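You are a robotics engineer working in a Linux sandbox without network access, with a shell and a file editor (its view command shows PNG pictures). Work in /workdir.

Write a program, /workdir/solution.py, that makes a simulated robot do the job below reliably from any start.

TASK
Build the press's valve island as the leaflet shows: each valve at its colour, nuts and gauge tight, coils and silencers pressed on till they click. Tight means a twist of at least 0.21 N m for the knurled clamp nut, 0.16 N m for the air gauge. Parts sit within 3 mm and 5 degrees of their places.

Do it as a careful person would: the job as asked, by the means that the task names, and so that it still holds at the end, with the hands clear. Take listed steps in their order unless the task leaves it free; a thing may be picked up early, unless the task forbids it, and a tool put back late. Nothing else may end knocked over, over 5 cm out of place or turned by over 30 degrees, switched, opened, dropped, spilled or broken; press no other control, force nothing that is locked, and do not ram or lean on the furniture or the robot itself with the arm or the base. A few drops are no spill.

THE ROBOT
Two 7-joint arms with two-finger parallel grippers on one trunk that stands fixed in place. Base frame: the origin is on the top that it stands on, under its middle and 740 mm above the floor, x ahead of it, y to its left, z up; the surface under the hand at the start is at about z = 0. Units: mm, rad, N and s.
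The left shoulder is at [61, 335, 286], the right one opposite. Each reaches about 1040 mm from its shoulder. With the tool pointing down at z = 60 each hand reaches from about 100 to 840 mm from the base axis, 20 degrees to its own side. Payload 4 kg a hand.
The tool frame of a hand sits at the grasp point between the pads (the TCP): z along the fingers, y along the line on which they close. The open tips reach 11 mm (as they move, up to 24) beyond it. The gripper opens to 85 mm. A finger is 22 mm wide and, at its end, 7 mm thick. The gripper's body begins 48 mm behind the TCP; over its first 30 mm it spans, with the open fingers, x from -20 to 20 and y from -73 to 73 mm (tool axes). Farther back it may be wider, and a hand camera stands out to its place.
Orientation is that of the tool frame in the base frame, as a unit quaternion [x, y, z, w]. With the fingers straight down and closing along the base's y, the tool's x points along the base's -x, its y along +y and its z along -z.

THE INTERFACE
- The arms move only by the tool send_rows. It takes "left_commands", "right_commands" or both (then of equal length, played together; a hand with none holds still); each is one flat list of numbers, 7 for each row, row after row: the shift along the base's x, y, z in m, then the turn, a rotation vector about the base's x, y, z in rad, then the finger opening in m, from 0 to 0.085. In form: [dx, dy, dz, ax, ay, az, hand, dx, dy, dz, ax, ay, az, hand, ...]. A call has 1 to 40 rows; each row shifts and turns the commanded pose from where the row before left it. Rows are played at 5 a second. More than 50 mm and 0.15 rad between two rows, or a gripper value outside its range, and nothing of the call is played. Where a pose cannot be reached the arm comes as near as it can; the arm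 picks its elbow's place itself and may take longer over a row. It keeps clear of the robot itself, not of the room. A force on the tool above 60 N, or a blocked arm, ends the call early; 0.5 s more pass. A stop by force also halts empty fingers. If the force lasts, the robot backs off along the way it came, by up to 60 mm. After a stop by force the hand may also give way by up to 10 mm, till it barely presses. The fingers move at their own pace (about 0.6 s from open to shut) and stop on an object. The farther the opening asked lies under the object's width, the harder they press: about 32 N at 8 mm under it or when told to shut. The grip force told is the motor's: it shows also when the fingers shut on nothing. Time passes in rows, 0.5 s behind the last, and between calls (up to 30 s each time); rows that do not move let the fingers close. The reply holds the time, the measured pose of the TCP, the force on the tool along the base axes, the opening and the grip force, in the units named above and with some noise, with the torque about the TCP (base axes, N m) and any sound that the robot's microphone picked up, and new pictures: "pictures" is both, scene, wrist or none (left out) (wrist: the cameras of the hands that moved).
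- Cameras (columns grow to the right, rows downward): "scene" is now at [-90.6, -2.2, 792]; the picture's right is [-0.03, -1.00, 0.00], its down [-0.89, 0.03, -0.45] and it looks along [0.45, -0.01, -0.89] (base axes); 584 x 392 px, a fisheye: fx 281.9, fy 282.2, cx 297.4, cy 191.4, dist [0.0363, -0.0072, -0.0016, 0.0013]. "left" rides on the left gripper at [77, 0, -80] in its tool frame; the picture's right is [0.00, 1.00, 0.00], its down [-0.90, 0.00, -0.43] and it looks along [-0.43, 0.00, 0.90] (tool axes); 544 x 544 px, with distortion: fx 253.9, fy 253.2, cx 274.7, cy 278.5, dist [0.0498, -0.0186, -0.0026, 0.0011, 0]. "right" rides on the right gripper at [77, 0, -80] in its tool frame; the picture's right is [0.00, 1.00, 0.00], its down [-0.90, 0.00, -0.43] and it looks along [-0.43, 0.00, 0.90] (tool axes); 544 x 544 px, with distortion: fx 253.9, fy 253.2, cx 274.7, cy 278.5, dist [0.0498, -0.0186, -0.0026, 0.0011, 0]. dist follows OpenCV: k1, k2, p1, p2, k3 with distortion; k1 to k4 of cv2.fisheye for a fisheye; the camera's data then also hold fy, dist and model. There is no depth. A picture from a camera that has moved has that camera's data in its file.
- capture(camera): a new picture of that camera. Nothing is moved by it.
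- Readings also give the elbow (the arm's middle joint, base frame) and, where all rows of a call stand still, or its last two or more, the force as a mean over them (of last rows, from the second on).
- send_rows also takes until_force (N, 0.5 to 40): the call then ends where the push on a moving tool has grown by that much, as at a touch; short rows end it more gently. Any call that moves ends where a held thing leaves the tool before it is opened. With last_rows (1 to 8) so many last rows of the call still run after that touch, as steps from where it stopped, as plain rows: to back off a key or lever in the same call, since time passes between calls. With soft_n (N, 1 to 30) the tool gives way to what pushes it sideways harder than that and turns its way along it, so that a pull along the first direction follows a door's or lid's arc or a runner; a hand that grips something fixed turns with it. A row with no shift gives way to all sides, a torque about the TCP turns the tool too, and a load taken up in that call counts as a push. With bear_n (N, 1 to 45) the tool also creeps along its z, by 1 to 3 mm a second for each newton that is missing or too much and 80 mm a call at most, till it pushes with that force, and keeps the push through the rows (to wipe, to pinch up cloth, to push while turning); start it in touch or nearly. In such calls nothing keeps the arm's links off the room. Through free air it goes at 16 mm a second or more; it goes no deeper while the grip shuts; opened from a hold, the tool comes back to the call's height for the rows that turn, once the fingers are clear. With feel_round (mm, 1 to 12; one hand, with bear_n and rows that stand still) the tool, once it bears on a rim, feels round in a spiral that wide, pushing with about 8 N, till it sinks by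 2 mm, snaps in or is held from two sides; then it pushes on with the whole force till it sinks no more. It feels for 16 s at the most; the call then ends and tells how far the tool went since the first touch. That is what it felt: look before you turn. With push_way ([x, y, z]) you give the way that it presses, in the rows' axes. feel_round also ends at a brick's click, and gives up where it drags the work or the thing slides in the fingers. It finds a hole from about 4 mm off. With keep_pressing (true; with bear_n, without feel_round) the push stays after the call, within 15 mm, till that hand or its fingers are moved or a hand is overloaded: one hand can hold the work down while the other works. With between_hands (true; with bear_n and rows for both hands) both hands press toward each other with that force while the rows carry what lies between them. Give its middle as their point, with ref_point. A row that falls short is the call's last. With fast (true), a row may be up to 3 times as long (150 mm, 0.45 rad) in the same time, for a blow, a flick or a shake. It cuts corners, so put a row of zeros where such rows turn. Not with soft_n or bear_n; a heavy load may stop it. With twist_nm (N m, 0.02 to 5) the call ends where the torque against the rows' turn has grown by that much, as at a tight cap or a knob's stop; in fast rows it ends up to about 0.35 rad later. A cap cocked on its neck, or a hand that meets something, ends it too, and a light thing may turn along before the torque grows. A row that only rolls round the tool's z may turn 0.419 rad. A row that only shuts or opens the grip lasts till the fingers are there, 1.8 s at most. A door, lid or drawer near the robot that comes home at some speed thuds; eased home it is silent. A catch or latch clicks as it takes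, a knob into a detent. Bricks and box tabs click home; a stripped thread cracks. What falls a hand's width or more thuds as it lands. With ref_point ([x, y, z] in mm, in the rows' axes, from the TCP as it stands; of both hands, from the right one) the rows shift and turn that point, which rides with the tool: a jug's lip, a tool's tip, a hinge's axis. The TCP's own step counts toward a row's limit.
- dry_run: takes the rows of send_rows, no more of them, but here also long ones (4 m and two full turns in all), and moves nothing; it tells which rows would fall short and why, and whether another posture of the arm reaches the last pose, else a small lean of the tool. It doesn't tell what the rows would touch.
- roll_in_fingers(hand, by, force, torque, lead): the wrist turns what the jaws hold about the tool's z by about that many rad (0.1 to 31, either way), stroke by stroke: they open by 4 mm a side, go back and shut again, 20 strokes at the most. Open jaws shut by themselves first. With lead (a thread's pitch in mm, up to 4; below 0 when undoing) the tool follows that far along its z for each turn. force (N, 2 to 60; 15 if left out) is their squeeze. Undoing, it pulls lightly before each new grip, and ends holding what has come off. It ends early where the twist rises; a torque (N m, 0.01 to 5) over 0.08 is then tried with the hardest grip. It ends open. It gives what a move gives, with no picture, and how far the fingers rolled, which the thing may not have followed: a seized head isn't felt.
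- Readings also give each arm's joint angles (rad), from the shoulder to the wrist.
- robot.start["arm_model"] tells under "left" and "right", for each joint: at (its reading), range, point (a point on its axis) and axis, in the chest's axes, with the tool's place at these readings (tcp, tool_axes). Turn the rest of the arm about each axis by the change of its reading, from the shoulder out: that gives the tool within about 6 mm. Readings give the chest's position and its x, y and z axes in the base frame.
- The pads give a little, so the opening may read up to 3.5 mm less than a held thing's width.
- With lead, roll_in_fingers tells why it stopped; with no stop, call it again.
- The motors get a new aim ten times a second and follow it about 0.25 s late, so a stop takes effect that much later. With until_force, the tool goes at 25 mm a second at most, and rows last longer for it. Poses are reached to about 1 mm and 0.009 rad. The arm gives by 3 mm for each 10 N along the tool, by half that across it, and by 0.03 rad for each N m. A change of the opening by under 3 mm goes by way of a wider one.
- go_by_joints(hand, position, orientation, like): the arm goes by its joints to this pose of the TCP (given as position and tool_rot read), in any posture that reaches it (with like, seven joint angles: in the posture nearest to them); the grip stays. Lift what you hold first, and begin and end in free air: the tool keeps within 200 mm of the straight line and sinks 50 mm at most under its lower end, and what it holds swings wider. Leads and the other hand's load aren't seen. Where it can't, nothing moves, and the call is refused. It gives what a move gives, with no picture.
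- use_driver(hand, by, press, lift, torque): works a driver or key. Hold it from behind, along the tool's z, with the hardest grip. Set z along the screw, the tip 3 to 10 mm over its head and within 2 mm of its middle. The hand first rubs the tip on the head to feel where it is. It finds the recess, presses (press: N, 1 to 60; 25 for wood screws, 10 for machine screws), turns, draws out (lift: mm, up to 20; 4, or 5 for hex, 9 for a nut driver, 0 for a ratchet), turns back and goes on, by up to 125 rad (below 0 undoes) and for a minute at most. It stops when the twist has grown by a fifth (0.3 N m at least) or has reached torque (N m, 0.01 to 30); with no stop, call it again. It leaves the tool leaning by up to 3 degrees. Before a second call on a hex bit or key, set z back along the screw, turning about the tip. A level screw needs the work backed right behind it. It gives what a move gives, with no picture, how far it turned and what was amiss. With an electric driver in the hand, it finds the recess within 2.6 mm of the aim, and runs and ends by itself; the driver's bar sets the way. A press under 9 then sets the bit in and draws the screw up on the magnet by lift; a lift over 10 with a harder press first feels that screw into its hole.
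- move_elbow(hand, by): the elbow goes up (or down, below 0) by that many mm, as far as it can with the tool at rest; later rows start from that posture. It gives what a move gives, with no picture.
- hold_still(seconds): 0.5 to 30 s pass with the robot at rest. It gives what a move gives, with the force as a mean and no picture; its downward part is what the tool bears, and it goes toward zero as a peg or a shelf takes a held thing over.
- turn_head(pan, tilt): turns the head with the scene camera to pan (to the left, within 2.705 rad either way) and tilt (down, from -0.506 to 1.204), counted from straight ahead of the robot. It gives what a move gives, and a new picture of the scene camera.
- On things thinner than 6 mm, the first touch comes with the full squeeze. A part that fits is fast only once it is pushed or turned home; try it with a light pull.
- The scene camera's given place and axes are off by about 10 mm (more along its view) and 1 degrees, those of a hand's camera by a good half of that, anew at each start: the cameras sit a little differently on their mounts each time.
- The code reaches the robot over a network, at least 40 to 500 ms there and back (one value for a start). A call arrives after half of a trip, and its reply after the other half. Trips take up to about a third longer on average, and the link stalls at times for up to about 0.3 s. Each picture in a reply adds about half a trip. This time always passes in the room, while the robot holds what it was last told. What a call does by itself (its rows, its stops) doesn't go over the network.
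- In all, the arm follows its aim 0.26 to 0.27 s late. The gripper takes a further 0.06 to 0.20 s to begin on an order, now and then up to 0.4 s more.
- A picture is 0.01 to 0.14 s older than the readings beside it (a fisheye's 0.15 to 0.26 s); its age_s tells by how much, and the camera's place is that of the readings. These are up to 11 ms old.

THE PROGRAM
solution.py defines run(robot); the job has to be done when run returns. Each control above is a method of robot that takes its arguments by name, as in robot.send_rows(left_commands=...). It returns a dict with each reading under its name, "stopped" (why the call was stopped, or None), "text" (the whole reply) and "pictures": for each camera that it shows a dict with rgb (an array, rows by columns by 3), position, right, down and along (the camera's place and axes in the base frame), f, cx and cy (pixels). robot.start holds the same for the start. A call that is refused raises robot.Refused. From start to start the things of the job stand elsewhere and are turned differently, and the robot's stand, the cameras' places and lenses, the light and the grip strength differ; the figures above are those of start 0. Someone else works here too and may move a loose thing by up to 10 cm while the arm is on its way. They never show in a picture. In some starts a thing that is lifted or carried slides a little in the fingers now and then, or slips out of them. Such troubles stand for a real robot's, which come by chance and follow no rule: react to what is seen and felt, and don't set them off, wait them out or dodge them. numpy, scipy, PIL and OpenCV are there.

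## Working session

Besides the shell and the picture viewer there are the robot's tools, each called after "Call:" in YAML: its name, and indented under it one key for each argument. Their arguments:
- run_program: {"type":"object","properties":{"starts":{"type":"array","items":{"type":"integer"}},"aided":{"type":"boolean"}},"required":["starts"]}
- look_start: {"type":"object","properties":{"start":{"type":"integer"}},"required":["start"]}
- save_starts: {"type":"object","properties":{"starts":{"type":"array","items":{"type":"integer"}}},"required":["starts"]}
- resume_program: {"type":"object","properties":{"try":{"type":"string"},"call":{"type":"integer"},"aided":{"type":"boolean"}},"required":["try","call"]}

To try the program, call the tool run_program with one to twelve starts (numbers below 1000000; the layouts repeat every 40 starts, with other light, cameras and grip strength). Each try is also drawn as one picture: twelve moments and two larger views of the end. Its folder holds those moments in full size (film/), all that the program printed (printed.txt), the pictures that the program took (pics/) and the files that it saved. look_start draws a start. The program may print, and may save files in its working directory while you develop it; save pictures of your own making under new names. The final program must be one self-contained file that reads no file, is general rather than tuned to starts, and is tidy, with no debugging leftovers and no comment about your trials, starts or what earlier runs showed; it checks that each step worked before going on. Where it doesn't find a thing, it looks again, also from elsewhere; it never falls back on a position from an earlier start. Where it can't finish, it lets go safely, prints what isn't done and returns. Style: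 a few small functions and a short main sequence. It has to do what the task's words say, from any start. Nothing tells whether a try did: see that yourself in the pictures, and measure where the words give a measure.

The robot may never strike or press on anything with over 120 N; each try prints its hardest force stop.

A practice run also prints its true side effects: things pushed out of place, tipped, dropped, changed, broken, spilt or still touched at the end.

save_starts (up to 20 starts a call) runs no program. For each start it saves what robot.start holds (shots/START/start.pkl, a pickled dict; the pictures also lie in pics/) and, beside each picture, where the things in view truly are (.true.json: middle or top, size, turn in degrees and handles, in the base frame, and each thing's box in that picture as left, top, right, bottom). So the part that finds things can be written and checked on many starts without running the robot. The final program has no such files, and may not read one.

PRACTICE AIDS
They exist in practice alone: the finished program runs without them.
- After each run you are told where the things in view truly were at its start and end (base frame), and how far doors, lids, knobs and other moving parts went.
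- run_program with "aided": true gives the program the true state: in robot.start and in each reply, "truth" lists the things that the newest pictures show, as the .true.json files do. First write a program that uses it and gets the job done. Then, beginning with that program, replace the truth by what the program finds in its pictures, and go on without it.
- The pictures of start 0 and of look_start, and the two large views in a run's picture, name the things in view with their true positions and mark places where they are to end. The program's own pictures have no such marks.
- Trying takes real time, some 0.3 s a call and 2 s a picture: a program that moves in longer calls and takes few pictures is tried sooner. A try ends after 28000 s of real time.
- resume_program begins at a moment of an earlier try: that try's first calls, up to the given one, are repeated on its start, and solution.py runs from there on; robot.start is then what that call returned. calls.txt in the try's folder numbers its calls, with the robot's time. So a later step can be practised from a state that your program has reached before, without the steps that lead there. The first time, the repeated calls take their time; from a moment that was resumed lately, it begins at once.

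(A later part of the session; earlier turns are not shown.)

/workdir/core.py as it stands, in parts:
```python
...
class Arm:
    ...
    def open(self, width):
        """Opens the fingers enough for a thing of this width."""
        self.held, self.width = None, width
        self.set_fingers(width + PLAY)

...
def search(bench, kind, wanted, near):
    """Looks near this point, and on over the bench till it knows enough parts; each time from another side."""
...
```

```bash
cd /workdir && cat src/h_job.py
```

```text
# ---------------------------------------------------------------- getting one's bearings

SIGHTS = [(300, (-0.15, 0), None), (200, (-0.3, 0.4), (0, 1)), (200, (0.1, -0.2), (1, 0)),
          (280, (-0.3, -0.5), (0, -1)), (200, (-0.3, 0.1), (-1, 0))]
LOOKOUTS = level_grid((-290, -120, 120, 350), (-600, -360, -120, 120, 360, 600), 0).reshape(-1, 3)


def find_manifold(bench):
    """Clears the head camera's view and finds the manifold and the leaflet roughly."""
    for arm in bench.arms:
        arm.settle(raised(arm.T, max(0, 330 - arm.T[2, 3])), 30)
        arm.swing(*arm.joints(np.array([arm.T, arm.parking])))
    for pan, tilt in ((0, 1.15), (0.25, 1.0), (-0.25, 1.0), (0, 0.85)):
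        view = View(bench.robot.turn_head(pan=pan, tilt=tilt)["pictures"]["scene"])
        manifold = locate_manifold(view)
        leaflet = None if manifold is None else locate_leaflet(view, manifold)
        if leaflet is not None:
            bench.manifold, bench.leaflet = manifold, pose(-manifold[:3, 3]) @ leaflet
            return
    raise Failed("the manifold and its leaflet are not to be seen")


def calibrate(bench, arm):
    """Measures the manifold's pose and how this hand's camera is mounted, from several sides."""
    sightings = []
    for distance, ray, side in 2 * SIGHTS:
        with bench.trying():
            bench.aim_camera(apply(bench.manifold, np.array([0, 0, TOP]))[0], distance, ray, side, arm)
            sightings += see_ports(arm.look(), bench.manifold, 18 if sightings else 50)
        if sightings:
            bench.manifold, arm.mount, misfit = adjust(sightings, bench.manifold)
            if len(sightings) >= len(SIGHTS) and misfit < 0.6:
                return
    raise Failed(f"the {arm.name} camera does not show the manifold clearly")


def read_labels(bench):
    """The valves in the order of the colour labels on the manifold's front."""
    labels = apply(bench.manifold, grid((-44.5,), STATIONS, (18, 20, 22))[0])
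    for side in ((-1, 0), (-0.8, 0.6), (-0.8, -0.6)):
        with bench.trying():
            bench.aim_camera(labels.mean((0, 1)), 200, (-0.5, 0), side)
            view = bench.look()
            scores = view.sample(view.colours, labels).mean(1)
            order = max(permutations(VALVES), key=lambda order: scores[range(4), order].sum())
            if scores[range(4), order].min() > 0:
                return [VALVES[colour] for colour in order]
    raise Failed("the colour labels cannot be read")


def search(bench, kind, wanted, near):
    """Looks near this point, and on over the bench till it knows enough parts; each time from another side."""
    bench.searches, bench.missing = bench.searches + 1, [kind]
    side = turned("z", 2.4 * bench.searches)[:3, 0]
    for place in [near, *sorted(apply(bench.manifold, LOOKOUTS) + 40 * side, key=lambda place: norm(place - near))]:
        with bench.trying():
            bench.aim_camera(place, 340, side=side[:2] / 4)
            doubtful = [thing for thing in bench.observe() if thing.quality < 0.7]
            if doubtful and len(bench.known(kind)) < wanted:
                bench.aim_camera(max(doubtful, key=lambda thing: thing.gain).middle, 200)
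                bench.observe()
        if len(bench.known(kind)) >= wanted:
            return


def survey(bench):
    """Looks over the bench around the manifold, from left to right."""
    places = apply(bench.manifold, level_grid((-120, 150), (360, 120, -120, -360), 0))
    for place in places.swapaxes(0, 1).reshape(-1, 3):
        with bench.trying():
            bench.aim_camera(place, 340)
            bench.observe()


# ---------------------------------------------------------------- taking a part and setting it down

SPOTS = level_grid(np.arange(130, 560, 30), np.arange(-420, 421, 35), 0).reshape(-1, 3)
UNMOVED, SLIDING, SWINGING = np.array([[0.05, 0.05, slide, 0, swing, 0.002]
                                       for slide, swing in ((0.05, 0.002), (3, 0.002), (3, 0.1))])


def go_over(bench, arm, width, goal):
    """Brings this arm's hand over a pose, open for a thing of this width."""
    bench.use(arm)
    arm.open(width)
    bench.travel(hovering(goal, arm.skin()))


def go_down(bench, arm, width, goal, within):
    go_over(bench, arm, width, goal)
    arm.settle(hovering(goal, arm.skin()), 1.2)
    arm.settle(goal, within, stride=5, until_force=5)


def settings(kind, grasps, width):
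    """The ways to set the part down at the origin: its poses, and for each grasp the hand's pose and the cost."""
    rests = (kind.ways[:, None] @ kind.twins).reshape(-1, 1, 4, 4)
    exact = rests @ grasps
    T = lifted(exact, hand_skin(width), 2)
    drop = (T - exact)[..., 2, 3]
    return rests, T, np.where(drop < 9, 12 * kind.tilt(rests) + awkwardness(T) + drop / 3, np.inf)


@cache
def setting_costs(kind, hold):
    return settings(kind, hold.grasps, hold.width)[2].min(0)


def next_grip(kind, rest):
    """The hand's pose and skin for the grip that is best for standing the part up from this rest."""
    options = []
    for hold in kind.holds:
        skin, T = hand_skin(hold.width), rest @ kind.twins[:, None] @ hold.grasps
        costs = awkwardness(T) + setting_costs(kind, hold) + hold.costs + 99 * (lifted(T, skin, 1.5) - T)[..., 2, 3]
        options.append((costs.min(), T.reshape(-1, 4, 4)[costs.argmin()], skin))
    return min(options, key=lambda option: option[0])[1:]


def choose_grasp(bench, seat, sought, loyalty):
    """The best part, arm, width and hand pose: for going straight to the seat, or else by way of the table.

    Parts other than the one sought so far cost loyalty more. Arm and pose are None where no hand can grip any."""
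    options, kind, everything = [], seat.kind, bench.relief()
    in_the_way = [thing for thing in bench.known(kind) if bench.over_manifold(thing.middle)]
    reliefs = {thing: bench.relief(without=thing) for thing in in_the_way or bench.known(kind)}
    for hold in kind.holds:
        skin, grasps = hand_skin(hold.width), hold.grasps
        onward = np.minimum(bench.rate(seat.T @ kind.twins[:, None] @ grasps, skin, everything).min(1),
                            8 + setting_costs(kind, hold))
        for thing, relief in reliefs.items():
            T = thing.T @ kind.twins[:, None] @ grasps
            doubt = 3 * (1 - thing.quality) + (loyalty if sought and not thing.overlaps(sought) else 0)
            costs = bench.rate(T, skin, relief) + onward[:, None] + hold.costs + doubt
            arm, *best = np.unravel_index(costs.argmin(), costs.shape)
            options.append((costs.min(), thing, bench.arms[arm], hold.width, T[*best]))
    if not options:
        raise Lost("there is none to be seen", bench.arm.T[:3, 3])
    cost, thing, arm, width, goal = min(options, key=lambda option: option[0])
    return (thing, arm, width, goal) if cost < np.inf else (thing, None, 0, None)


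def nudge(bench, thing):
    """Pushes a part a little way into the open with the fingertips."""
    skin, others, ways = hand_skin(0), bench.relief(without=thing), YAWS[:, :3, 0]
    corners, tips = apply(thing.T, thing.kind.corners), pose((0, 0, fingertip(0)))
    behind = thing.middle * (1, 1, 0) + ways * (ways @ (corners - thing.middle).T - 20).min(1, keepdims=True)
    T = lifted(pose(behind)[:, None] @ STANCES[::5] @ inv(tips), skin, corners[:, 2].min() + 3)
    costs = np.max([bench.rate(pose(ways * gone)[:, None] @ T, skin, others).min(0) for gone in (20, 40, 60)], 0)
    ends = thing.middle + 50 * ways
    costs += (norm(ends - (330, 0, 0), axis=1) / 40 - others.room(ends).clip(0, 40) / 8)[:, None]
    arm, goal = bench.easiest(T.reshape(-1, 4, 4), skin, bench.relief(), bench.arms, costs.ravel())
    way = ways[np.argmax(ways @ (thing.middle - (goal @ tips)[:3, 3]))]
    go_down(bench, arm, 0, goal, 1.5)
    bench.shunned.append((arm, goal))
    arm.shift(pose(60 * way) @ goal, 4, until_force=6)
    thing.quality = 0.4
    arm.shift(pose(-6 * way) @ arm.T)
    arm.rise()


def approach(bench, seat):
    """Brings a hand over a part that it has just seen from close by. Returns the part and the pose to grip it at."""
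    seen, sought = [], None
    for attempt in range(8):
        thing, arm, width, goal = choose_grasp(bench, seat, sought, attempt ** 2 / 2)
        sure = thing in seen and norm(thing.middle - sought.middle) < 70
        if sure and arm:
            return thing, arm, width, goal
        if sure:
            nudge(bench, thing)
        if arm and lean(goal) < 0.3 and thing is not sought:
            go_over(bench, arm, width, goal)
        else:
            bench.aim_camera(thing.middle, 200, side=turned("z", 2.4 * attempt)[:2, 0] if attempt else None, arm=arm)
        seen, sought = bench.observe(), thing
    bench.loose = [other for other in bench.loose if other is not thing]
    raise Failed("it is not where it seemed to be")


def look_closely(bench, thing):
    """The part as it shows between the open fingers; it must not be the other way up."""
    check = partial(examine, in_shade(bench.look()), thing.kind)
    seen = check(thing.T, ON_TABLE / 60, reach=2)
    moved = max((check(thing.T, ON_TABLE / 2, reach=reach) for reach in (4, 7)), key=lambda other: other.quality)
    flipped = check(thing.T @ thing.kind.flip, ON_TABLE / 2, reach=7)
    on_end = abs(thing.T[2, 2]) > 0.9 and not thing.kind.even
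    if on_end and flipped.quality > 0.6 and flipped.merit > 1.3 * max(seen.merit, moved.merit):
        thing.T, thing.certain = flipped.T, True
        raise Blocked("it is the other way up")
    return moved if moved.quality > seen.quality + 0.1 else seen


def pick(bench, thing, arm, width, goal):
    """Goes down round the part, checks that it is still there, grips and lifts it."""
    grasp = inv(thing.T) @ goal
    go_down(bench, arm, width, goal, 1.5)
    seen = look_closely(bench, thing)
    if seen.quality < 0.4 or thing.kind.apart(seen.T, thing.T)[0] > 5:
        if bench.failures(arm, goal) < 2:
            raise Blocked("it has been moved")
        seen = thing
    arm.settle(seen.T @ grasp, 1.0, until_force=5)
    offset = apply(inv(arm.T) @ seen.T - inv(grasp), thing.kind.middle)[0]
    arm.grip(Thing(thing.kind, pose(offset * (1, 0, 1)) @ inv(grasp)))
    bench.loose.remove(thing)
    arm.rise()


def follow_held(bench, least=0.2):
    """Looks whether the part has slid up or down or has swung in the fingers, and returns its pose."""
    arm, view = bench.arm, in_shade(bench.look())
    kind, was = arm.held.kind, arm.T @ arm.held.T
    pads = arm.T @ pose((0, 0, fingertip(arm.width) - 4)) @ turned("y", np.arctan2(arm.T[2, 0], arm.T[2, 2]))
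    best = examine(view, kind, was, UNMOVED, pads)
    for freedom, swings, margin in ((SLIDING, (0,), 0.08), (SWINGING, (-0.15, 0, 0.15), 0.2)):
        guesses = pads @ pose(grid((0,), (0,), (-8, -4, 0, 4)), grid((0,), swings, (0,))) @ inv(pads) @ was
        moved = max((examine(view, kind, T, freedom, pads) for T in guesses.reshape(-1, 4, 4)), key=lambda t: t.quality)
        if moved.quality > max(best.quality + margin, 0.65):
            best = moved
    if best.quality < least:
        raise Failed("it has turned in the fingers")
    arm.held = Thing(kind, inv(arm.T) @ best.T, best.quality)
    return best.T


def choose_spot(bench):
    """The hand's pose that puts the held part down as nearly upright as it can, with room for the next grip."""
    arm, kind, relief = bench.arm, bench.arm.held.kind, bench.relief()
    rests, T, costs = (values[:, 0] for values in settings(kind, inv(arm.held.T)[None], arm.width))
    arms_in_reach = sum(abs(norm((SPOTS - a.shoulder)[:, :2], axis=1) - 480) < 170 for a in bench.arms)
    merits = relief.room(SPOTS).clip(0, 110) / 25 + 1.5 * arms_in_reach
    spots, ways = np.argsort(-merits)[:100], np.argsort(costs)[:4]
    places = pose(SPOTS[spots] + (0, 0, 2))[:, None] @ YAWS[::2]
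    later = [bench.rate(places @ grip, skin, relief).min(0) for grip, skin in (next_grip(kind, r) for r in rests[ways])]
    costs = costs[ways] + np.dstack(later).clip(0, 8) * (kind.tilt(rests[ways]) > 1) - merits[spots, None, None]
    return bench.easiest((places[:, :, None] @ T[ways]).reshape(-1, 4, 4), arm.skin(), relief, [arm], costs.ravel())[1]


def set_down(bench):
    follow_held(bench, 0)
    arm, kind, goal = bench.arm, bench.arm.held.kind, choose_spot(bench)
    bench.travel(hovering(goal, arm.skin()))
    arm.settle(raised(goal, 10), 1.0, stride=5, until_force=5)
    arm.shift(raised(goal, -3), 1.0, until_force=3)
    bench.loose.append(Thing(kind, kind.rested(arm.T @ arm.held.T), 0.7))
    arm.let_go()
    bench.observe()


# ---------------------------------------------------------------- fitting a part

ON_SEAT = np.array([0.1, 0.1, 3, 0.004, 0.004, 0.004])


@dataclass(eq=False)
class Seat:
    """Where a part goes, and how it is fastened there.

    entry: the height above the seat at which the part meets its pin or hole; thread: the last part of that way, which
    it has to be screwed; slack: how much of that is left for later; started: it is on its thread already; heights:
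    the range in which the camera sees it when it sits right."""
    kind: Kind
    T: np.ndarray
    entry: float
    press: float = 0
    torque: float = 0
    lead: float = 0
    thread: float = 0
    slack: float = 0
    started: bool = False
    heights: tuple = (-3, 3)
    tries: int = 0

    def height(self, T):
        return apply(T - self.T, self.kind.middle)[0, 2]

    def bears(self, T, above=0.0, aside=2.0):
        """Whether a part at this pose is on the seat, or by up to so much above it."""
        miss = apply(T - self.T, self.kind.middle)[0]
        return (norm(miss[:2]) < aside and -4 < miss[2] < above + 2.5
                and self.kind.apart(self.T, T)[1] < aside * (0.015 if self.kind is BAR else 0.045))


def seats_on(manifold, valves):
    """The seats in the leaflet's order. The first nut is tightened last: alone it would lever the bar off."""
    def at(x, y, z):
        return manifold @ pose((x, y, z), (0, 0, -pi / 2))

    def nut(stud, heights=(-3, 2), **how):
        return Seat(NUT, at(*stud, 84), 12, torque=0.3, lead=1.25, thread=7.3, heights=heights, **how)

    return [Seat(GAUGE, at(*GAUGE_PORT, 36), 8, torque=0.22, lead=1.0, thread=3.2, heights=(-3, 2)),
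            *(Seat(PLATE, at(0, y, 34), 21) for y in STATIONS),
            *(Seat(kind, at(0, y, 46), 9) for kind, y in zip(valves, STATIONS)),
            Seat(BAR, at(-14, 0, 74), 22),
            nut(STUDS[0], slack=1.1, heights=(-0.7, 2.2)), nut(STUDS[1]), nut(STUDS[0], started=True),
            *(Seat(COIL, at(14, y, 74), 20, press=18, heights=(-3, 4.5)) for y in STATIONS),
            *(Seat(SILENCER, at(*fitting, 36.5), 13.5, press=18, heights=(-3, 4.5)) for fitting in FITTINGS)]


def line_up(bench, seat):
    """Brings the held part to just above its seat."""
    arm = bench.arm
    for _ in range(3):
        goals = seat.T @ seat.kind.twins @ inv(arm.held.T)
        goal = bench.easiest(goals, hand_skin(arm.width), bench.relief(), [arm])[1]
        bench.travel(hovering(goal, arm.skin()))
        if Seat(seat.kind, arm.T @ arm.held.T, 0).bears(follow_held(bench)):
            break
    goal = seat.kind.twin(seat.T, arm.T @ arm.held.T) @ inv(arm.held.T)
    arm.settle(hovering(goal, arm.skin()), 1.2)
    arm.settle(raised(goal, seat.entry + 5), 0.6, stride=5, until_force=5)


def push_home(bench, seat):
    """Lowers the part till it touches, feels for the way in, and presses. Tells whether it went all the way."""
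    arm = bench.arm
    goal = seat.kind.twin(seat.T, arm.T @ arm.held.T) @ inv(arm.held.T)
    arm.shift(raised(goal, -2), 1.5, until_force=4)
    clicked = arm.clicked
    if not clicked and (seat.press or arm.T[2, 3] > goal[2, 3] + seat.thread + 1.5):
        arm.stay(3, bear_n=seat.press or 8, feel_round=3, push_way=[0, 0, -1])
        clicked = arm.clicked
    return clicked or (seat.bears(follow_held(bench), seat.thread, 5) and (not seat.press or arm.tug()))


def insert(bench, seat):
    """Puts the held part on its seat and keeps hold of it."""
    for _ in range(3):
        line_up(bench, seat)
        if push_home(bench, seat):
            return
        bench.arm.rise()
    raise Failed("it does not go onto its seat")


def screw_home(bench, seat):
    """Screws the held part to its height, if the tool is along its axis. Tells whether that is done."""
    arm, height = bench.arm, seat.height(bench.arm.T @ bench.arm.held.T)
    if lean(arm.T) > 0.05 or norm((arm.T - seat.T)[:2, 3]) > 3:
        arm.let_go()
        return False
    screw = partial(arm.screw, seat.T[:2, 3], seat.lead, seat.torque)
    height = seat.thread if height > seat.thread - 1.5 else height
    seat.tries += 1
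    if seat.tries % 3 == 0:
        screw(-seat.lead)
        height += seat.lead
    if seat.slack:
        return not screw(height - seat.slack)
    return screw(max(height, 0), spare=3)


def regrip(bench, seat, T):
    """Grips a part that stands on its seat at this pose, with the tool along its axis."""
    hold = seat.kind.holds[0]
    skin, goals = hand_skin(hold.width), T @ seat.kind.twins[:, None] @ hold.grasps[hold.straight]
    costs = np.tile(hold.costs[hold.straight], len(goals))
    arm, goal = bench.easiest(goals.reshape(-1, 4, 4), skin, bench.relief(), bench.arms, costs)
    go_down(bench, arm, hold.width, goal, 0.7)
    arm.grip(Thing(seat.kind, inv(goal) @ T))


def find_on_seat(bench, seat):
    """Lets go and looks. Returns the part's pose if it stands on its seat or on the way down to it."""
    bench.arm.let_go()
    for side in (None, (-1, 0), (1, 0)):
        if side or lean(bench.arm.T) > 0.3 or norm((bench.arm.T - seat.T)[:2, 3]) > 20:
            bench.aim_camera(apply(seat.T, seat.kind.middle)[0], 150, (-0.45, 0), side)
        view = bench.look()
        seen = max((examine(view, seat.kind, raised(seat.T, z), ON_SEAT) for z in np.arange(0, seat.entry + 3, 4)),
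                   key=lambda thing: thing.quality)
        if seen.quality > 0.5 and seat.bears(seen.T, seat.entry):
            return seen.T
    return None


def fetch(bench, seat, wanted, thorough):
    """Picks up a part for this seat. Searches first if one is lost: till as many as wanted are known, or more."""
    bench.arm.rise()
    if bench.arm.held:
        set_down(bench)
    if thorough or bench.lost is not None or not bench.known(seat.kind):
        near, bench.lost = bench.arm.T[:3, 3] if bench.lost is None else bench.lost, None
        search(bench, seat.kind, wanted + thorough, near * (1, 1, 0))
    pick(bench, *approach(bench, seat))


def fit(bench, seat, wanted):
    """Fetches a part and fixes it on its seat, trying again when something goes wrong."""
    bench.fitted = [thing for thing in bench.fitted if not np.array_equal(thing.T, seat.T)]
    standing, bench.missing = seat.T if seat.started else None, []
    for attempt in range(20):
        done = at_seat = False
        with bench.trying():
            if standing is None:
                fetch(bench, seat, wanted, thorough=attempt % 7 == 6)
                at_seat = True
                insert(bench, seat)
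            else:
                regrip(bench, seat, standing)
                standing, at_seat = None, True
                if not (seat.lead or push_home(bench, seat)):
                    raise Failed("it is stuck on its way down")
            done = not seat.lead or screw_home(bench, seat)
        if at_seat and (done or not bench.arm.held) and bench.over_manifold(bench.arm.T[:3, 3], 40):
            with bench.trying():
                standing = find_on_seat(bench, seat)
                if done and standing is not None and seat.heights[0] < seat.height(standing) < seat.heights[1]:
                    return bench.fitted.append(Thing(seat.kind, seat.T))
                raise Failed("it does not sit right")
    raise Failed(f"the {seat.kind.name}: {bench.trouble}")


def get_ready(bench):
    """Finds the manifold, the cameras' mounts and the parts. Returns the seats to be filled."""
    find_manifold(bench)
    for arm in bench.arms[::-1]:
        calibrate(bench, arm)
    seats = seats_on(bench.manifold, read_labels(bench))
    survey(bench)
    return seats


def stand_back(bench):
    """Puts down what is still held and takes the hand away."""
    for _ in range(3):
        with bench.trying():
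            bench.arm.rise()
            if bench.arm.held:
                set_down(bench)
    with bench.trying():
        if bench.manifold is not None:
            bench.travel(bench.arm.parking)


def run(robot):
    bench, seats = Bench(robot), None
    try:
        seats = get_ready(bench)
        while seats:
            fit(bench, seats[0], sum(seat.kind is seats[0].kind and not seat.started for seat in seats))
            seats.pop(0)
        print("The valve island is built.")
    except Failed as why:
        print(f"Stopped: {why}. Not fitted:", ", ".join(seat.kind.name for seat in seats) if seats else "every part")
    stand_back(bench)
```

```bash
cd /workdir && cat src/z_dbg.py; cat t53.py; cat dev.py; cat rv.py; cat t25.py; ls runs/022_start62 runs/021_start12; du -sh runs shots ds; df -h /workdir | tail -1; awk 'length>120{print FILENAME": "FNR": "length}' src/[a-s]_*.py
```

```text
# ================================================================ development only
import pickle as _pickle, time as _time, traceback as _tb, sys as _sys, base64 as _b64, zlib as _zlib
_TROUBLES, _SLOW, _DROP = 40, 900, None
_KINDS = {k.name: k for k in PARTS + [RACK]}
def _ser(t): return t and (t.kind.name, t.T, t.quality, t.gain, t.shown)
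def _des(t): return t and Thing(_KINDS[t[0]], *t[1:])
def _state(b):
    return dict(manifold=b.manifold, leaflet=b.leaflet, rack=_ser(b.rack), loose=[_ser(t) for t in b.loose], fitted=[_ser(t) for t in b.fitted],
                arm=b.arms.index(b.arm), arms=[(a.mount, a.opening, a.width, _ser(a.held)) for a in b.arms])
def _restore(b, d):
    b.manifold, b.leaflet, b.rack, b.arm = d['manifold'], d['leaflet'], _des(d['rack']), b.arms[d['arm']]
    b.loose, b.fitted = [_des(t) for t in d['loose']], [_des(t) for t in d['fitted']]
    for a, x in zip(b.arms, d['arms']): a.mount, a.opening, a.width, a.held = *x[:3], _des(x[3])
def _p(T):
    z = T[:3, 2]; return '(%.1f %.1f %.1f y%.0f t%.0f)' % (*T[:3, 3], np.degrees(np.arctan2(T[1, 0], T[0, 0])), np.degrees(np.arccos(min(abs(z[2]), 1))) * (1 if z[2] > 0 else -1))
class _Proxy:
    def __init__(s, robot, n=0):
        s._r, s.start, s.Refused, s._f, s.n, s.t0 = robot, robot.start, robot.Refused, open('log.pkl', 'wb'), n, _time.time()
        s._t, s.bench, s.t, s.events = open('log.txt', 'w'), None, robot.start['t'], []; s.tfit = s.t
    def put(s, d): _pickle.dump(d, s._f); s._f.flush()
    def say(s, *a): print(*a, file=s._t, flush=True)
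    def __getattr__(s, name):
        def f(**kw):
            if s.t > s.tfit + _SLOW: raise RuntimeError('dev: step too slow')
            try: r = getattr(s._r, name)(**kw)
            except s.Refused as e:
                s.say('   REFUSED', name, str(e)[:100], np.round(kw.get('position', 0)).tolist(), np.round(kw.get('like', 0), 1).tolist()); raise
            s.n += 1; s.t = r['t']; stack = [fr.name for fr in _tb.extract_stack()[:-1] if not fr.name.startswith(('_', '<')) and fr.name not in ('call', 'send', 'run', 'stay')][-4:]
            s.put(dict(call=name, kw=kw, r=r, n=s.n, stack=stack, state=_state(s.bench) if r.get('pictures') else None))
            h = kw.get('hand') or ('left' if 'left_commands' in kw else 'right')
            extra = [l[:110] for l in r['text'].split('\n') if l and not l.startswith(('t:', 'stopped', 'left_', 'right_', 'chest', 'head p', 'pictures', 'left joints', 'right joints', 'truth'))]
            opts = ' '.join('%s=%s' % (k[:5], v) for k, v in kw.items() if 'commands' not in k and k not in ('hand', 'position', 'orientation', 'like', 'pictures', 'push_way'))
            T = pose(r[h + '_position'], Rotation.from_quat(r[h + '_tool_rot']).as_rotvec())
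            s.say('   #%d %.0fs %s %s n%d %s %s F%s g%.1f %s%s%s%s' % (s.n, r['t'], h[0], '.'.join(stack[-2:]), len(kw.get(h + '_commands', [])) // 7, opts, _p(T), np.round(r[h + '_force']).astype(int).tolist(), r[h + '_finger_gap'],
                  'q%s ' % np.round(r[h + '_joint angles'], 1).tolist() if name == 'go_by_joints' else '', (r['stopped'] or '')[-75:], extra or '', ' PIC' if r.get('pictures') else ''))
            return r
        return f
def _hook(name, after, owner=None):
    old = getattr(owner, name) if owner else globals()[name]
    def _w(*a, **k):
        r = old(*a, **k); after(r, *a, **k); return r
    setattr(owner, name, _w) if owner else globals().__setitem__(name, _w)
def _install(p):
    _hook('choose_grasp', lambda r, b, *a: p.say(' plan', r[0].kind.name, _p(r[0].T), 'q%.2f' % r[0].quality, *((r[1].name, 'w', r[2], _p(r[3])) if r[1] else ['NO GRASP'])))
    _hook('observe', lambda r, b: p.say(' seen', '; '.join('%s %d,%d t%d q%.2f' % (t.kind.name.replace(' valve', 'V').split()[-1], *t.middle[:2], np.degrees(t.kind.tilt(t.T)), t.quality) for t in r)), Bench)
    _hook('follow_held', lambda r, b, *a: p.say(' held', _p(r), 'q%.2f' % b.arm.held.quality, 'in hand', np.round(apply(b.arm.held.T, b.arm.held.kind.middle)[0], 1).tolist()))
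    _hook('calibrate', lambda r, b, a: p.say(' cal', a.name, _p(b.manifold), a.mount.round(3).tolist()))
    _hook('read_labels', lambda r, b: p.say(' labels', [k.name for k in r]))
    _hook('look_closely', lambda r, b, t: p.say(' exam', _p(r.T), 'q%.2f' % r.quality, 'moved', np.round(r.middle - t.middle, 1).tolist()))
    _hook('find_on_seat', lambda r, b, seat: p.say(' onseat', None if r is None else np.round(apply(r - seat.T, seat.kind.middle)[0], 1).tolist()))
    _hook('find_manifold', lambda r, b: 'truth' in p.start and p.turn_head(pan=2.6, tilt=-0.4))
    oldfit, oldinit, oldtry = fit, Bench.__init__, Bench.trying
    def _fit(b, seat, *a):
        p.say('FIT', len(b.fitted), seat.kind.name, 'call', p.n, 't %.0f' % p.t); p.put(dict(call='fit', n=p.n, r={}, state=_state(b)))
        p.tfit = p.t
        if len(b.fitted) >= _STOP: raise Failed('dev stop')
        return oldfit(b, seat, *a)
    def _init(b, r): oldinit(b, r); p.bench = b
    @contextmanager
    def _trying(b):
        with oldtry(b):
            try: yield
            except Failed as e:
                p.say('TROUBLE', type(e).__name__, e); p.events.append('%d:#%d %s' % (len(b.fitted), p.n, str(e)[:40]))
                if len(p.events) > _TROUBLES: raise RuntimeError('dev: too many troubles')
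                raise
    globals()['fit'], Bench.__init__, Bench.trying = _fit, _init, _trying
    rng, dropped, oldline = np.random.default_rng(int(abs(p.start['left_position'][0]) * 10)), set(), line_up
    def _line_up(b, seat):
        step = len(b.fitted); a = b.arm
        if _DROP and step not in dropped and step >= _DROP[0] and rng.random() < _DROP[1]:
            at = apply(b.manifold, np.r_[rng.uniform(-1, 1, 2) * (75, 230), 0])[0]
            T = pose(at - a.T[:3, 3] * (1, 1, 0) + (0, 0, 0)) @ a.T
            T = pose(T[:3, 3]) @ YAWS @ pose(-T[:3, 3]) @ T
            try: goal = b.easiest(T, a.skin(), b.relief(), [a])[1]
            except Failed: return oldline(b, seat)
            dropped.add(step); b.travel(goal); a.open(a.width); p.say('DROP at', np.round(at - b.manifold[:3, 3]).tolist())
            raise Lost('dev drop', a.T[:3, 3])
        dropped.add(step)
        return oldline(b, seat)
    globals()['line_up'] = _line_up
    oldback = stand_back
    def _back(b):
        if _CHECK and len(b.fitted) == 18:
            seats = seats_on(b.manifold, [VALVES[c] for c in (BLUE, RED, GREEN, YELLOW)])
            for seat in (seats[0], seats[10], seats[11]):
                with b.trying():
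                    p.tfit = p.t
                    keep = b.fitted; b.fitted = [t for t in keep if not np.array_equal(t.T, seat.T)]
                    try: regrip(b, seat, seat.T)
                    finally: b.fitted = keep
                    a = b.arm; r = a.stay(4); t0, T0, out = r[a.name + '_torque'][2], a.T, []
                    for k in range(2 if seat.kind is NUT else 1):
                        r = a.send([[0, 0, 0, 0, 0, -0.05 if seat.kind is NUT else -0.02]] * 2)
                        out.append('%.2f' % r[a.name + '_torque'][2])
                    print('twist', seat.kind.name[-5:], *out, end='; ')
                    a.let_go()
        oldback(b)
    globals()['stand_back'] = _back
    if _RESUME:
        def _ready(b):
            _restore(b, _RESUME); return seats_on(b.manifold, [VALVES[c] for c in (BLUE, RED, GREEN, YELLOW)])[len(b.fitted) + (len(b.fitted) > 12):]
        globals()['get_ready'] = _ready
_run = run
def run(robot):
    p = _Proxy(robot, _RESUME['n'] if _RESUME else 0); _install(p)
    try: _run(p)
    except Exception: print(_tb.format_exc()[-400:] if 'dev:' not in _tb.format_exc() else _tb.format_exc()[-40:]); p.say(_tb.format_exc())
    print(len(p.bench.fitted), 'fitted', p.events[:12]); print('sim %.0f s, real %.0f s, cpu %.0f s, calls %d' % (p.t, _time.time() - p.t0, _time.process_time(), p.n))
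"replay travels against the path rule"
from rv import *
import glob,collections
cnt=collections.Counter()
for run in sorted(p.split('/')[1] for p in glob.glob('runs/'+sys.argv[1])):
    L=read(run); st=None; prev=None; i=0; b=fakebench(S)
    while i<len(L):
        l=L[i]
        if l.get('state') and l['state']['manifold'] is not None: st=l['state']
        if l['call']=='go_by_joints' and 'travel' in l['stack'] and st and prev:
            j=i
            while j+1<len(L) and L[j+1]['call']=='go_by_joints' and L[j+1]['kw']['hand']==l['kw']['hand'] and L[j+1]['stack'][:2]==l['stack'][:2]: j+=1
            k=L[j]['kw']; goal=S.pose(k['position'],Rotation.from_quat(k['orientation']).as_rotvec())
            b.manifold,b.leaflet,b.rack=st['manifold'],st['leaflet'],des(st['rack']); b.loose,b.fitted=[des(t) for t in st['loose']],[des(t) for t in st['fitted']]
            a=b.arm=b.arms[k['hand']=='right']; a.note(prev['r']); a.held=None; a.width=max(a.gap-10,0); legs=[]; a.swing=lambda *x: legs.append(x); a.settle=lambda *x: None
            try: b.travel(goal); cnt['ok']+=1
            except S.Blocked:
                cnt['blocked']+=1; r=b.relief(); print(run[4:],l['n'],l['stack'][:2],k['hand'][0],a.T[:3,3].round(),goal[:3,3].round(),r.crowding(np.array([a.T,goal]),a.skin()))
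            i=j; l=L[j]
        if l['call']!='fit': prev=l
        i+=1
print(cnt)
import pickle, numpy as np, cv2, sys
from rect import grid as mont, save
def read(run):
    out=[]; f=open(f'runs/{run}/log.pkl','rb')
    while True:
        try: out.append(pickle.load(f))
        except Exception: return out
def pics(run):
    "list of (hand, reply) for the replies with pictures"
    return [(list(l['r']['pictures'])[0],l['r']) for l in read(run) if l['r'].get('pictures')]
def views(S,run):
    from scipy.spatial.transform import Rotation
    V=[]
    for h,r in pics(run):
        if h=='scene': v=S.View(r['pictures'][h])
        else: v=S.View(r['pictures'][h],S.pose(r[h+'_position'],Rotation.from_quat(r[h+'_tool_rot']).as_rotvec()),r[h+'_finger_gap'])
        v.name=h; v.truth=r.get('truth'); v.reply=r; V.append(v)
    return V
if __name__=='__main__':
    P=pics(sys.argv[1]); cols=int(sys.argv[2]); sc=float(sys.argv[3]); ims=[]
    for i in map(int,sys.argv[4:]):
        h,r=P[i]; im=r['pictures'][h]['rgb']; im=im if h=='scene' else im[::-1,::-1]
        im=cv2.resize(im,None,fx=sc,fy=sc,interpolation=cv2.INTER_AREA); cv2.putText(im,str(i),(4,16),0,.6,(255,255,0),2); ims.append(im)
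    save('pics/m.png',mont(ims,cols))
def calibrated(S,s):
    cal=pickle.load(open('cal13.pkl','rb')); V=views(S,f'013_start{s}')
    for v in V[1:]: v.remount(cal[s,v.name][1])
    return V,cal[s,'left'][0]
def alltruth(V,s=None):
    seen={}
    from lst import things
    for t in (things(s) if s is not None else [])+[t for v in V for t in v.truth or []]: seen[t['name'],tuple(t['centre'])]=t
    return list(seen.values())
def planeview(v,o,u,w,ur,wr,res,tick=10):
    a=np.arange(ur[0],ur[1],res); b=np.arange(wr[1],wr[0],-res); A,B=np.meshgrid(a,b)
    P=np.array(o,float)+A[...,None]*np.array(u,float)+B[...,None]*np.array(w,float)
    im=np.clip(v.sample(v.rgb,P),0,255).astype(np.uint8)
    for t in range(int(np.ceil(ur[0]/tick))*tick,int(ur[1]),tick):
        x=int((t-ur[0])/res); cv2.putText(im,str(t),(x-8,im.shape[0]-4),0,.33,(255,255,0))
        for s in range(int(np.ceil(wr[0]/tick))*tick,int(wr[1]),tick): cv2.circle(im,(x,int((wr[1]-s)/res)),1,(255,0,255),-1)
    for t in range(int(np.ceil(wr[0]/tick))*tick,int(wr[1]),tick): cv2.putText(im,str(t),(0,int((wr[1]-t)/res)+4),0,.33,(255,255,0))
    return im
def draw(im,v,solids,T,col=(255,0,255),sc=1):
    import core as S
    for s in solids:
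        h=cv2.convexHull(np.int32(16*(sc*(v.project(S.apply(T,s.corners))+.5)-.5))); cv2.polylines(im,[h],True,col,1,cv2.LINE_AA,4)
def colourmap(v):
    c=v.colours.clip(0,1); pal=np.array([[255,220,0],[255,0,0],[0,255,0],[0,0,255],[-90,-90,-90],[160,160,160]])
    return np.clip(90+c[...,:6]@pal-40*~v.free[...,None],0,255).astype(np.uint8)
def rgb8(v): return np.clip(v.rgb,0,255).astype(np.uint8)
def fakebench(S,s=0):
    class R:
        start=pickle.load(open(f'shots/{s}/start.pkl','rb'))
    return S.Bench(R)
def tname(t): return t.kind.name.split()[-1]
def describe(t,TR):
    m=min(TR,key=lambda u:np.linalg.norm(np.array(u['centre'])-t.middle)); d=t.middle-m['centre']
    ok=all(w in m['name'] for w in t.kind.name.split()) and np.linalg.norm(d)<10 and abs(np.degrees(t.kind.tilt(t.T))-m['tilt'])<30
    yaw=np.degrees(np.arctan2(t.T[1,0],t.T[0,0])); per=360/t.kind.folds
    dy=(yaw-m['yaw']+per/2)%per-per/2
    txt='%s %s %s q%.2f g%.0f s%.2f t%.0f'%('  ' if ok or t.kind.name=='rack' else ' !',t.kind.name,t.middle.round(),t.quality,t.gain,t.shown,np.degrees(t.kind.tilt(t.T)))
    txt+=' %s'%d.round(1)+(' dyaw %.1f'%dy if t.kind.folds<3 else '') if ok else ' near: %s %.0f t%d'%(m['name'],np.linalg.norm(d),m['tilt'])
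    return ok or t.kind.name=='rack',m,txt
"review pictures of a run: python3 rv.py RUN cols n n n ... (call numbers)"
import core as S, numpy as np, sys, cv2
from dev import *
from scipy.spatial.transform import Rotation
np.set_printoptions(suppress=True,linewidth=200,precision=1)
KINDS={k.name:k for k in S.PARTS+[S.RACK]}
def des(t): return t and S.Thing(KINDS[t[0]],*t[1:])
_logs={}
def entry(run,n):
    if run not in _logs: _logs[run]={l['n']:l for l in read(run) if l['call']!='fit'}
    return _logs[run][n]
def at(run,n):
    "bench and view at picture call n"
    l=entry(run,n); d=l['state']; b=fakebench(S); r=l['r']
    b.manifold,b.leaflet,b.rack,b.arm=d['manifold'],d['leaflet'],des(d['rack']),b.arms[d['arm']]
    b.loose,b.fitted=[des(t) for t in d['loose']],[des(t) for t in d['fitted']]
    for a,x in zip(b.arms,d['arms']): a.mount,a.opening,a.width,a.held=*x[:3],des(x[3]); a.note(r)
    a=b.arm; v=S.read_colours(S.View(r['pictures'][a.name],a.T,a.gap,a.mount),b.manifold,b.fixtures); v.truth=r.get('truth') or []
    b.look=lambda: v
    return b,v
def shot(v,p=None,r=110,sc=2,things=(),label='',cmap=False):
    im=cv2.resize(colourmap(v) if cmap else rgb8(v),None,fx=sc,fy=sc,interpolation=cv2.INTER_CUBIC)
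    for t,col in zip(things,[(255,0,255),(0,255,0),(0,255,255)]*9): draw(im,v,t.kind.solids,t.T,col,sc=sc)
    if p is not None:
        c=v.project(np.array([p],float))[0]; im=cv2.getRectSubPix(im,(int(2*r*sc),int(2*r*sc)),(float(c[0]*sc),float(c[1]*sc)))
    im=im.copy(); cv2.putText(im,label,(4,16),0,.55,(255,255,0),2); return im
if __name__=='__main__':
    run=sys.argv[1]; ims=[]
    for n in map(int,sys.argv[3:]):
        b,v=at(run,n); a=b.arm; near=sorted(v.truth,key=lambda t:np.linalg.norm(t['centre']-a.T[:3,3]))[:1]
        print(n,[(t['name'],t['centre'],t['yaw'],t['tilt']) for t in near])
        ims.append(shot(v,S.apply(a.T,np.array([0,0,25.]))[0],things=[S.Thing(a.held.kind,a.T@a.held.T)] if a.held else [],label=str(n)))
    save('pics/m.png',mont(ims,int(sys.argv[2])))
def data(why,pat='*'):
    import glob,pickle
    for f in sorted(glob.glob(f'ds/{pat}.{why}')):
        for l in pickle.load(open(f,'rb')): yield l
def at_l(l):
    _logs['_']={0:l}; return at('_',0)
"recognition over all observe pictures: t25.py PATTERN"
from rv import *
import glob,collections
from multiprocessing import Pool
def one(run):
    out=[]; cnt=collections.Counter(); rack=None; last=None
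    L=[l for l in read(run) if l['call']!='fit' and l['r'].get('pictures') and 'observe' in l['stack']]
    for l in L:
        b,v=at(run,l['n'])
        key=(b.arm.T[:3,3]/20).round().tolist()
        if key==last or l['n']>MAXN: continue
        last=key
        b.loose=[]; b.rack=b.rack or rack; F=b.observe(); rack=b.rack; TR=[t for t in v.truth if t['name']!='leaflet']
        plan=S.Plan(v,v.free); hit=[]
        for t in F:
            m=min(TR,key=lambda u:np.linalg.norm(np.array(u['centre'])-t.middle)) if TR else None
            d=np.linalg.norm(m['centre']-t.middle) if m else 999
            tl=m and (min(m['tilt'],180-m['tilt']) if t.kind.even else m['tilt'])
            ok=m and all(w in m['name'] for w in t.kind.name.split()) and d<10 and abs(np.degrees(t.kind.tilt(t.T))-tl)<30
            if ok and 4<min(abs(np.degrees(t.kind.tilt(t.T)-t.kind.tilt(w))) for w in t.kind.ways): out.append('%s #%d LEAN %s t%.0f true %d q%.2f dist %.0f'%(run[4:],l['n'],t.kind.name,np.degrees(t.kind.tilt(t.T)),m['tilt'],t.quality,np.linalg.norm(t.middle-v.T[:3,3])))
            if ok: hit.append(m); cnt['ok']+=1
            elif len(v.truth)<16 or d<15: cnt['false']+=1; out.append('%s #%d FALSE %s %s t%.0f q%.2f near %s %.0f t%s dist %.0f'%(run[4:],l['n'],t.kind.name,t.middle.round(),np.degrees(t.kind.tilt(t.T)),t.quality,m and m['name'],d,m and m['tilt'],np.linalg.norm(t.middle-v.T[:3,3])))
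        for m in TR:
            c=np.array(m['centre'],float); ring=c+S.level_grid((-30,0,30),(-30,0,30),0)
            if not any(m is h for h in hit) and c[2]<32 and not b.over_manifold(c) and plan.covers(ring).all() and any(k.name in m['name'] for k in S.PARTS):
                cnt['miss']+=1; out.append('%s #%d MISS %s %s t%d dist %.0f'%(run[4:],l['n'],m['name'],c,m['tilt'],np.linalg.norm(c-v.T[:3,3])))
    return out,cnt
MAXN=int(sys.argv[2]) if len(sys.argv)>2 else 9999
if __name__=='__main__':
  tot=collections.Counter()
  for out,c in Pool(2).imap(one,sorted(p.split('/')[1] for p in glob.glob('runs/'+sys.argv[1]))): tot+=c; print('\n'.join(out))
  print(tot)
runs/021_start12:
calls.txt
film.png
log.txt
printed.txt
solution.py

runs/022_start62:
calls.txt
film.png
log.txt
printed.txt
solution.py
671M	runs
101M	shots
2.3G	ds
/dev/vda        252G  4.6G   77G   6% /
src/e_see.py: 243: 121
```

```bash
cd /workdir && cat mk.py; ls ds | sed 's/_start.*\././' | sort | uniq -c; ls -la runs/*/log.pkl | wc -l; ls runs/*/log.pkl | head -50; cat o1.txt | grep -E "FALSE|MISS|LEAN" | head -70
```

```text
"compact data set of pictures by purpose: mk.py PATTERN -> ds/<run>.pkl"
from dev import *
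import glob,os
os.makedirs('ds',exist_ok=True)
for run in sorted(p.split('/')[1] for p in glob.glob('runs/'+sys.argv[1])):
    fresh=False; out=[]; step=None
    for l in read(run):
        if l['call']=='fit': step=len(l['state']['fitted']); continue
        if 'grip' in l['stack']: fresh=True
        if l['r'].get('pictures') and l['state'] and step is not None:
            why=[s for s in l['stack'] if s in ('follow_held','pick','find_on_seat','observe')]
            if why:
                l['why'],l['step'],l['fresh'],l['run']=why[-1],step,fresh and why[-1]=='follow_held',run; out.append(l)
                if why[-1]=='follow_held': fresh=False
    for why in ('follow_held','pick','find_on_seat'): pickle.dump([l for l in out if l['why']==why],open(f'ds/{run}.{why}','wb'))
      6 017.find_on_seat
      5 017.follow_held
      6 017.pick
     12 018.find_on_seat
     12 018.follow_held
     12 018.pick
     11 019.find_on_seat
     11 019.follow_held
     12 019.pick
     12 021.find_on_seat
     12 021.follow_held
     12 021.pick
24
runs/006_start0/log.pkl
runs/007_start0/log.pkl
runs/008_start0/log.pkl
runs/009_start0/log.pkl
runs/010_start0/log.pkl
runs/011_start0/log.pkl
runs/012_start0/log.pkl
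runs/013_start10/log.pkl
runs/013_start11/log.pkl
runs/013_start19/log.pkl
runs/013_start2/log.pkl
runs/013_start21/log.pkl
runs/013_start3/log.pkl
runs/013_start8/log.pkl
runs/013_start9/log.pkl
runs/014_start0/log.pkl
runs/014_start3/log.pkl
runs/015_start0/log.pkl
runs/017_start7/log.pkl
runs/020_start12/log.pkl
runs/020_start26/log.pkl
runs/020_start27/log.pkl
runs/020_start29/log.pkl
runs/020_start6/log.pkl
start1 #33 FALSE throttle plate [396. 388.   6.] t0 q0.77 near yellow valve 25 t0 dist 445
start1 #33 FALSE red valve [425. 275.  24.] t0 q0.78 near red valve 11 t0 dist 476
start1 #33 FALSE clamp nut [129. 157.   7.] t0 q0.79 near throttle plate 17 t0 dist 437
start1 #33 MISS yellow valve [379. 391.  24.] t0 dist 420
start1 #112 FALSE green valve [278. 499.  24.] t0 q0.73 near green valve 10 t0 dist 288
start12 #32 FALSE clamp bar [460. 210.   9.] t90 q0.59 near black clamp bar 54 t0 dist 470
start12 #32 FALSE coil [283. 263.  11.] t90 q0.55 near red valve 26 t0 dist 361
start12 #38 FALSE coil [324. 131.  11.] t90 q0.74 near red valve 123 t0 dist 357
start12 #87 FALSE red valve [268. 242.  11.] t90 q0.71 near red valve 15 t0 dist 268
start12 #119 FALSE throttle plate [283. 287.   6.] t0 q0.67 near yellow valve 23 t0 dist 279
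start12 #119 MISS yellow valve [270. 282.  24.] t0 dist 256
start13 #39 FALSE blue valve [213. 468.  28.] t90 q0.88 near blue valve 15 t0 dist 420
start13 #39 FALSE coil [ 66. -69.  16.] t180 q0.56 near black coil 161 t0 dist 435
start13 #39 FALSE coil [263. 294.  11.] t90 q0.69 near red valve 32 t0 dist 387
start13 #41 FALSE coil [267. 296.  11.] t90 q0.68 near red valve 29 t0 dist 346
start13 #45 MISS white silencer [ 305. -220.   28.] t0 dist 371
start13 #107 FALSE coil [240. 294.  11.] t90 q0.62 near red valve 48 t0 dist 399
start19 #47 FALSE red valve [336. 390.  11.] t90 q0.81 near red valve 21 t0 dist 453
start20 #33 FALSE throttle plate [332. 530.   6.] t0 q0.77 near yellow valve 20 t0 dist 350
start20 #43 FALSE air gauge [ 359. -108.   18.] t0 q0.62 near knurled clamp nut 61 t0 dist 325
start20 #102 MISS black clamp bar [559. 433.   5.] t0 dist 219
start20 #120 FALSE blue valve [311. 441.  24.] t0 q0.67 near blue valve 10 t0 dist 270
start20 #141 MISS black clamp bar [559. 433.   5.] t0 dist 245
start20 #183 FALSE coil [465. 415.  11.] t90 q0.72 near black clamp bar 96 t0 dist 348
start23 #51 FALSE coil [ 154. -399.   11.] t90 q0.99 near black coil 7 t0 dist 450
start23 #51 MISS black coil [ 158. -397.   16.] t0 dist 444
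start25 #35 LEAN throttle plate t16 true 0 q0.94 dist 479
start25 #35 MISS black clamp bar [414. 266.   5.] t0 dist 406
start25 #47 MISS white silencer [ 383. -123.   24.] t0 dist 335
start25 #175 FALSE clamp bar [222.  75.   9.] t90 q0.90 near throttle plate 83 t0 dist 261
start26 #32 FALSE red valve [424. 179.  24.] t0 q0.80 near red valve 13 t0 dist 437
start26 #32 MISS red valve [412. 182.  24.] t0 dist 428
start26 #38 FALSE coil [324. 130.  11.] t90 q0.71 near red valve 103 t0 dist 357
start26 #88 FALSE red valve [423. 178.  24.] t0 q0.78 near red valve 12 t0 dist 297
start26 #144 MISS black clamp bar [495. 263.   5.] t0 dist 318
start26 #246 MISS black clamp bar [495. 263.   5.] t0 dist 227
start27 #55 FALSE coil [ 174. -249.   11.] t90 q0.75 near black coil 6 t0 dist 302
start27 #173 MISS black clamp bar [574. 387.   5.] t0 dist 243
start28 #33 FALSE coil [239. 243.  11.] t90 q0.57 near throttle plate 67 t0 dist 402
start28 #134 MISS yellow valve [362. 315.  24.] t0 dist 270
start28 #161 MISS yellow valve [362. 315.  24.] t0 dist 436
start6 #38 FALSE coil [407. 249.  11.] t90 q0.84 near throttle plate 84 t0 dist 472
start6 #40 FALSE coil [399. 460.  11.] t90 q0.60 near blue valve 30 t0 dist 457
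start6 #52 FALSE coil [ 177. -185.   16.] t180 q0.85 near black coil 9 t0 dist 383
start6 #52 MISS black coil [ 169. -181.   16.] t0 dist 388
start6 #77 MISS black clamp bar [409. 344.   5.] t0 dist 246
start6 #210 MISS black clamp bar [409. 344.   5.] t0 dist 251
```

```bash
cd /workdir && python3 - <<'P'
import re,numpy as np
for l in open('o1.txt'):
    m=re.match(r'(start\d+) #(\d+) FALSE (coil|clamp bar|air gauge) \[(.*?)\] (t\d+) (q\S+)',l)
    if m:
        c=[x for x in open(f'runs/021_{m[1]}/log.txt') if x.startswith(' cal')][-1]
        x,y,z,yaw=map(float,re.search(r'\((\S+) (\S+) (\S+) y(\S+)',c).groups())
        p=np.array(list(map(float,m[4].split())))[:2]-(x,y); a=np.radians(yaw)
        print(m[1],m[2],m[3],m[5],m[6],np.round([p@[np.cos(a),np.sin(a)],p@[-np.sin(a),np.cos(a)]]))
P
```

```text
start12 32 clamp bar t90 q0.59 [185. 260.]
start12 32 coil t90 q0.55 [  8. 313.]
start12 38 coil t90 q0.74 [ 49. 181.]
start13 39 coil t180 q0.56 [-159. -169.]
start13 39 coil t90 q0.69 [ 38. 194.]
start13 41 coil t90 q0.68 [ 42. 196.]
start13 107 coil t90 q0.62 [ 15. 194.]
start20 43 air gauge t0 q0.62 [  84. -258.]
start20 183 coil t90 q0.72 [190. 265.]
start23 51 coil t90 q0.99 [-121. -449.]
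start25 175 clamp bar t90 q0.90 [-53. -75.]
start26 38 coil t90 q0.71 [ 49. 180.]
start27 55 coil t90 q0.75 [-101. -298.]
start28 33 coil t90 q0.57 [-36. 193.]
start6 38 coil t90 q0.84 [182. 199.]
start6 40 coil t90 q0.60 [174. 410.]
start6 52 coil t180 q0.85 [ -48. -235.]
```

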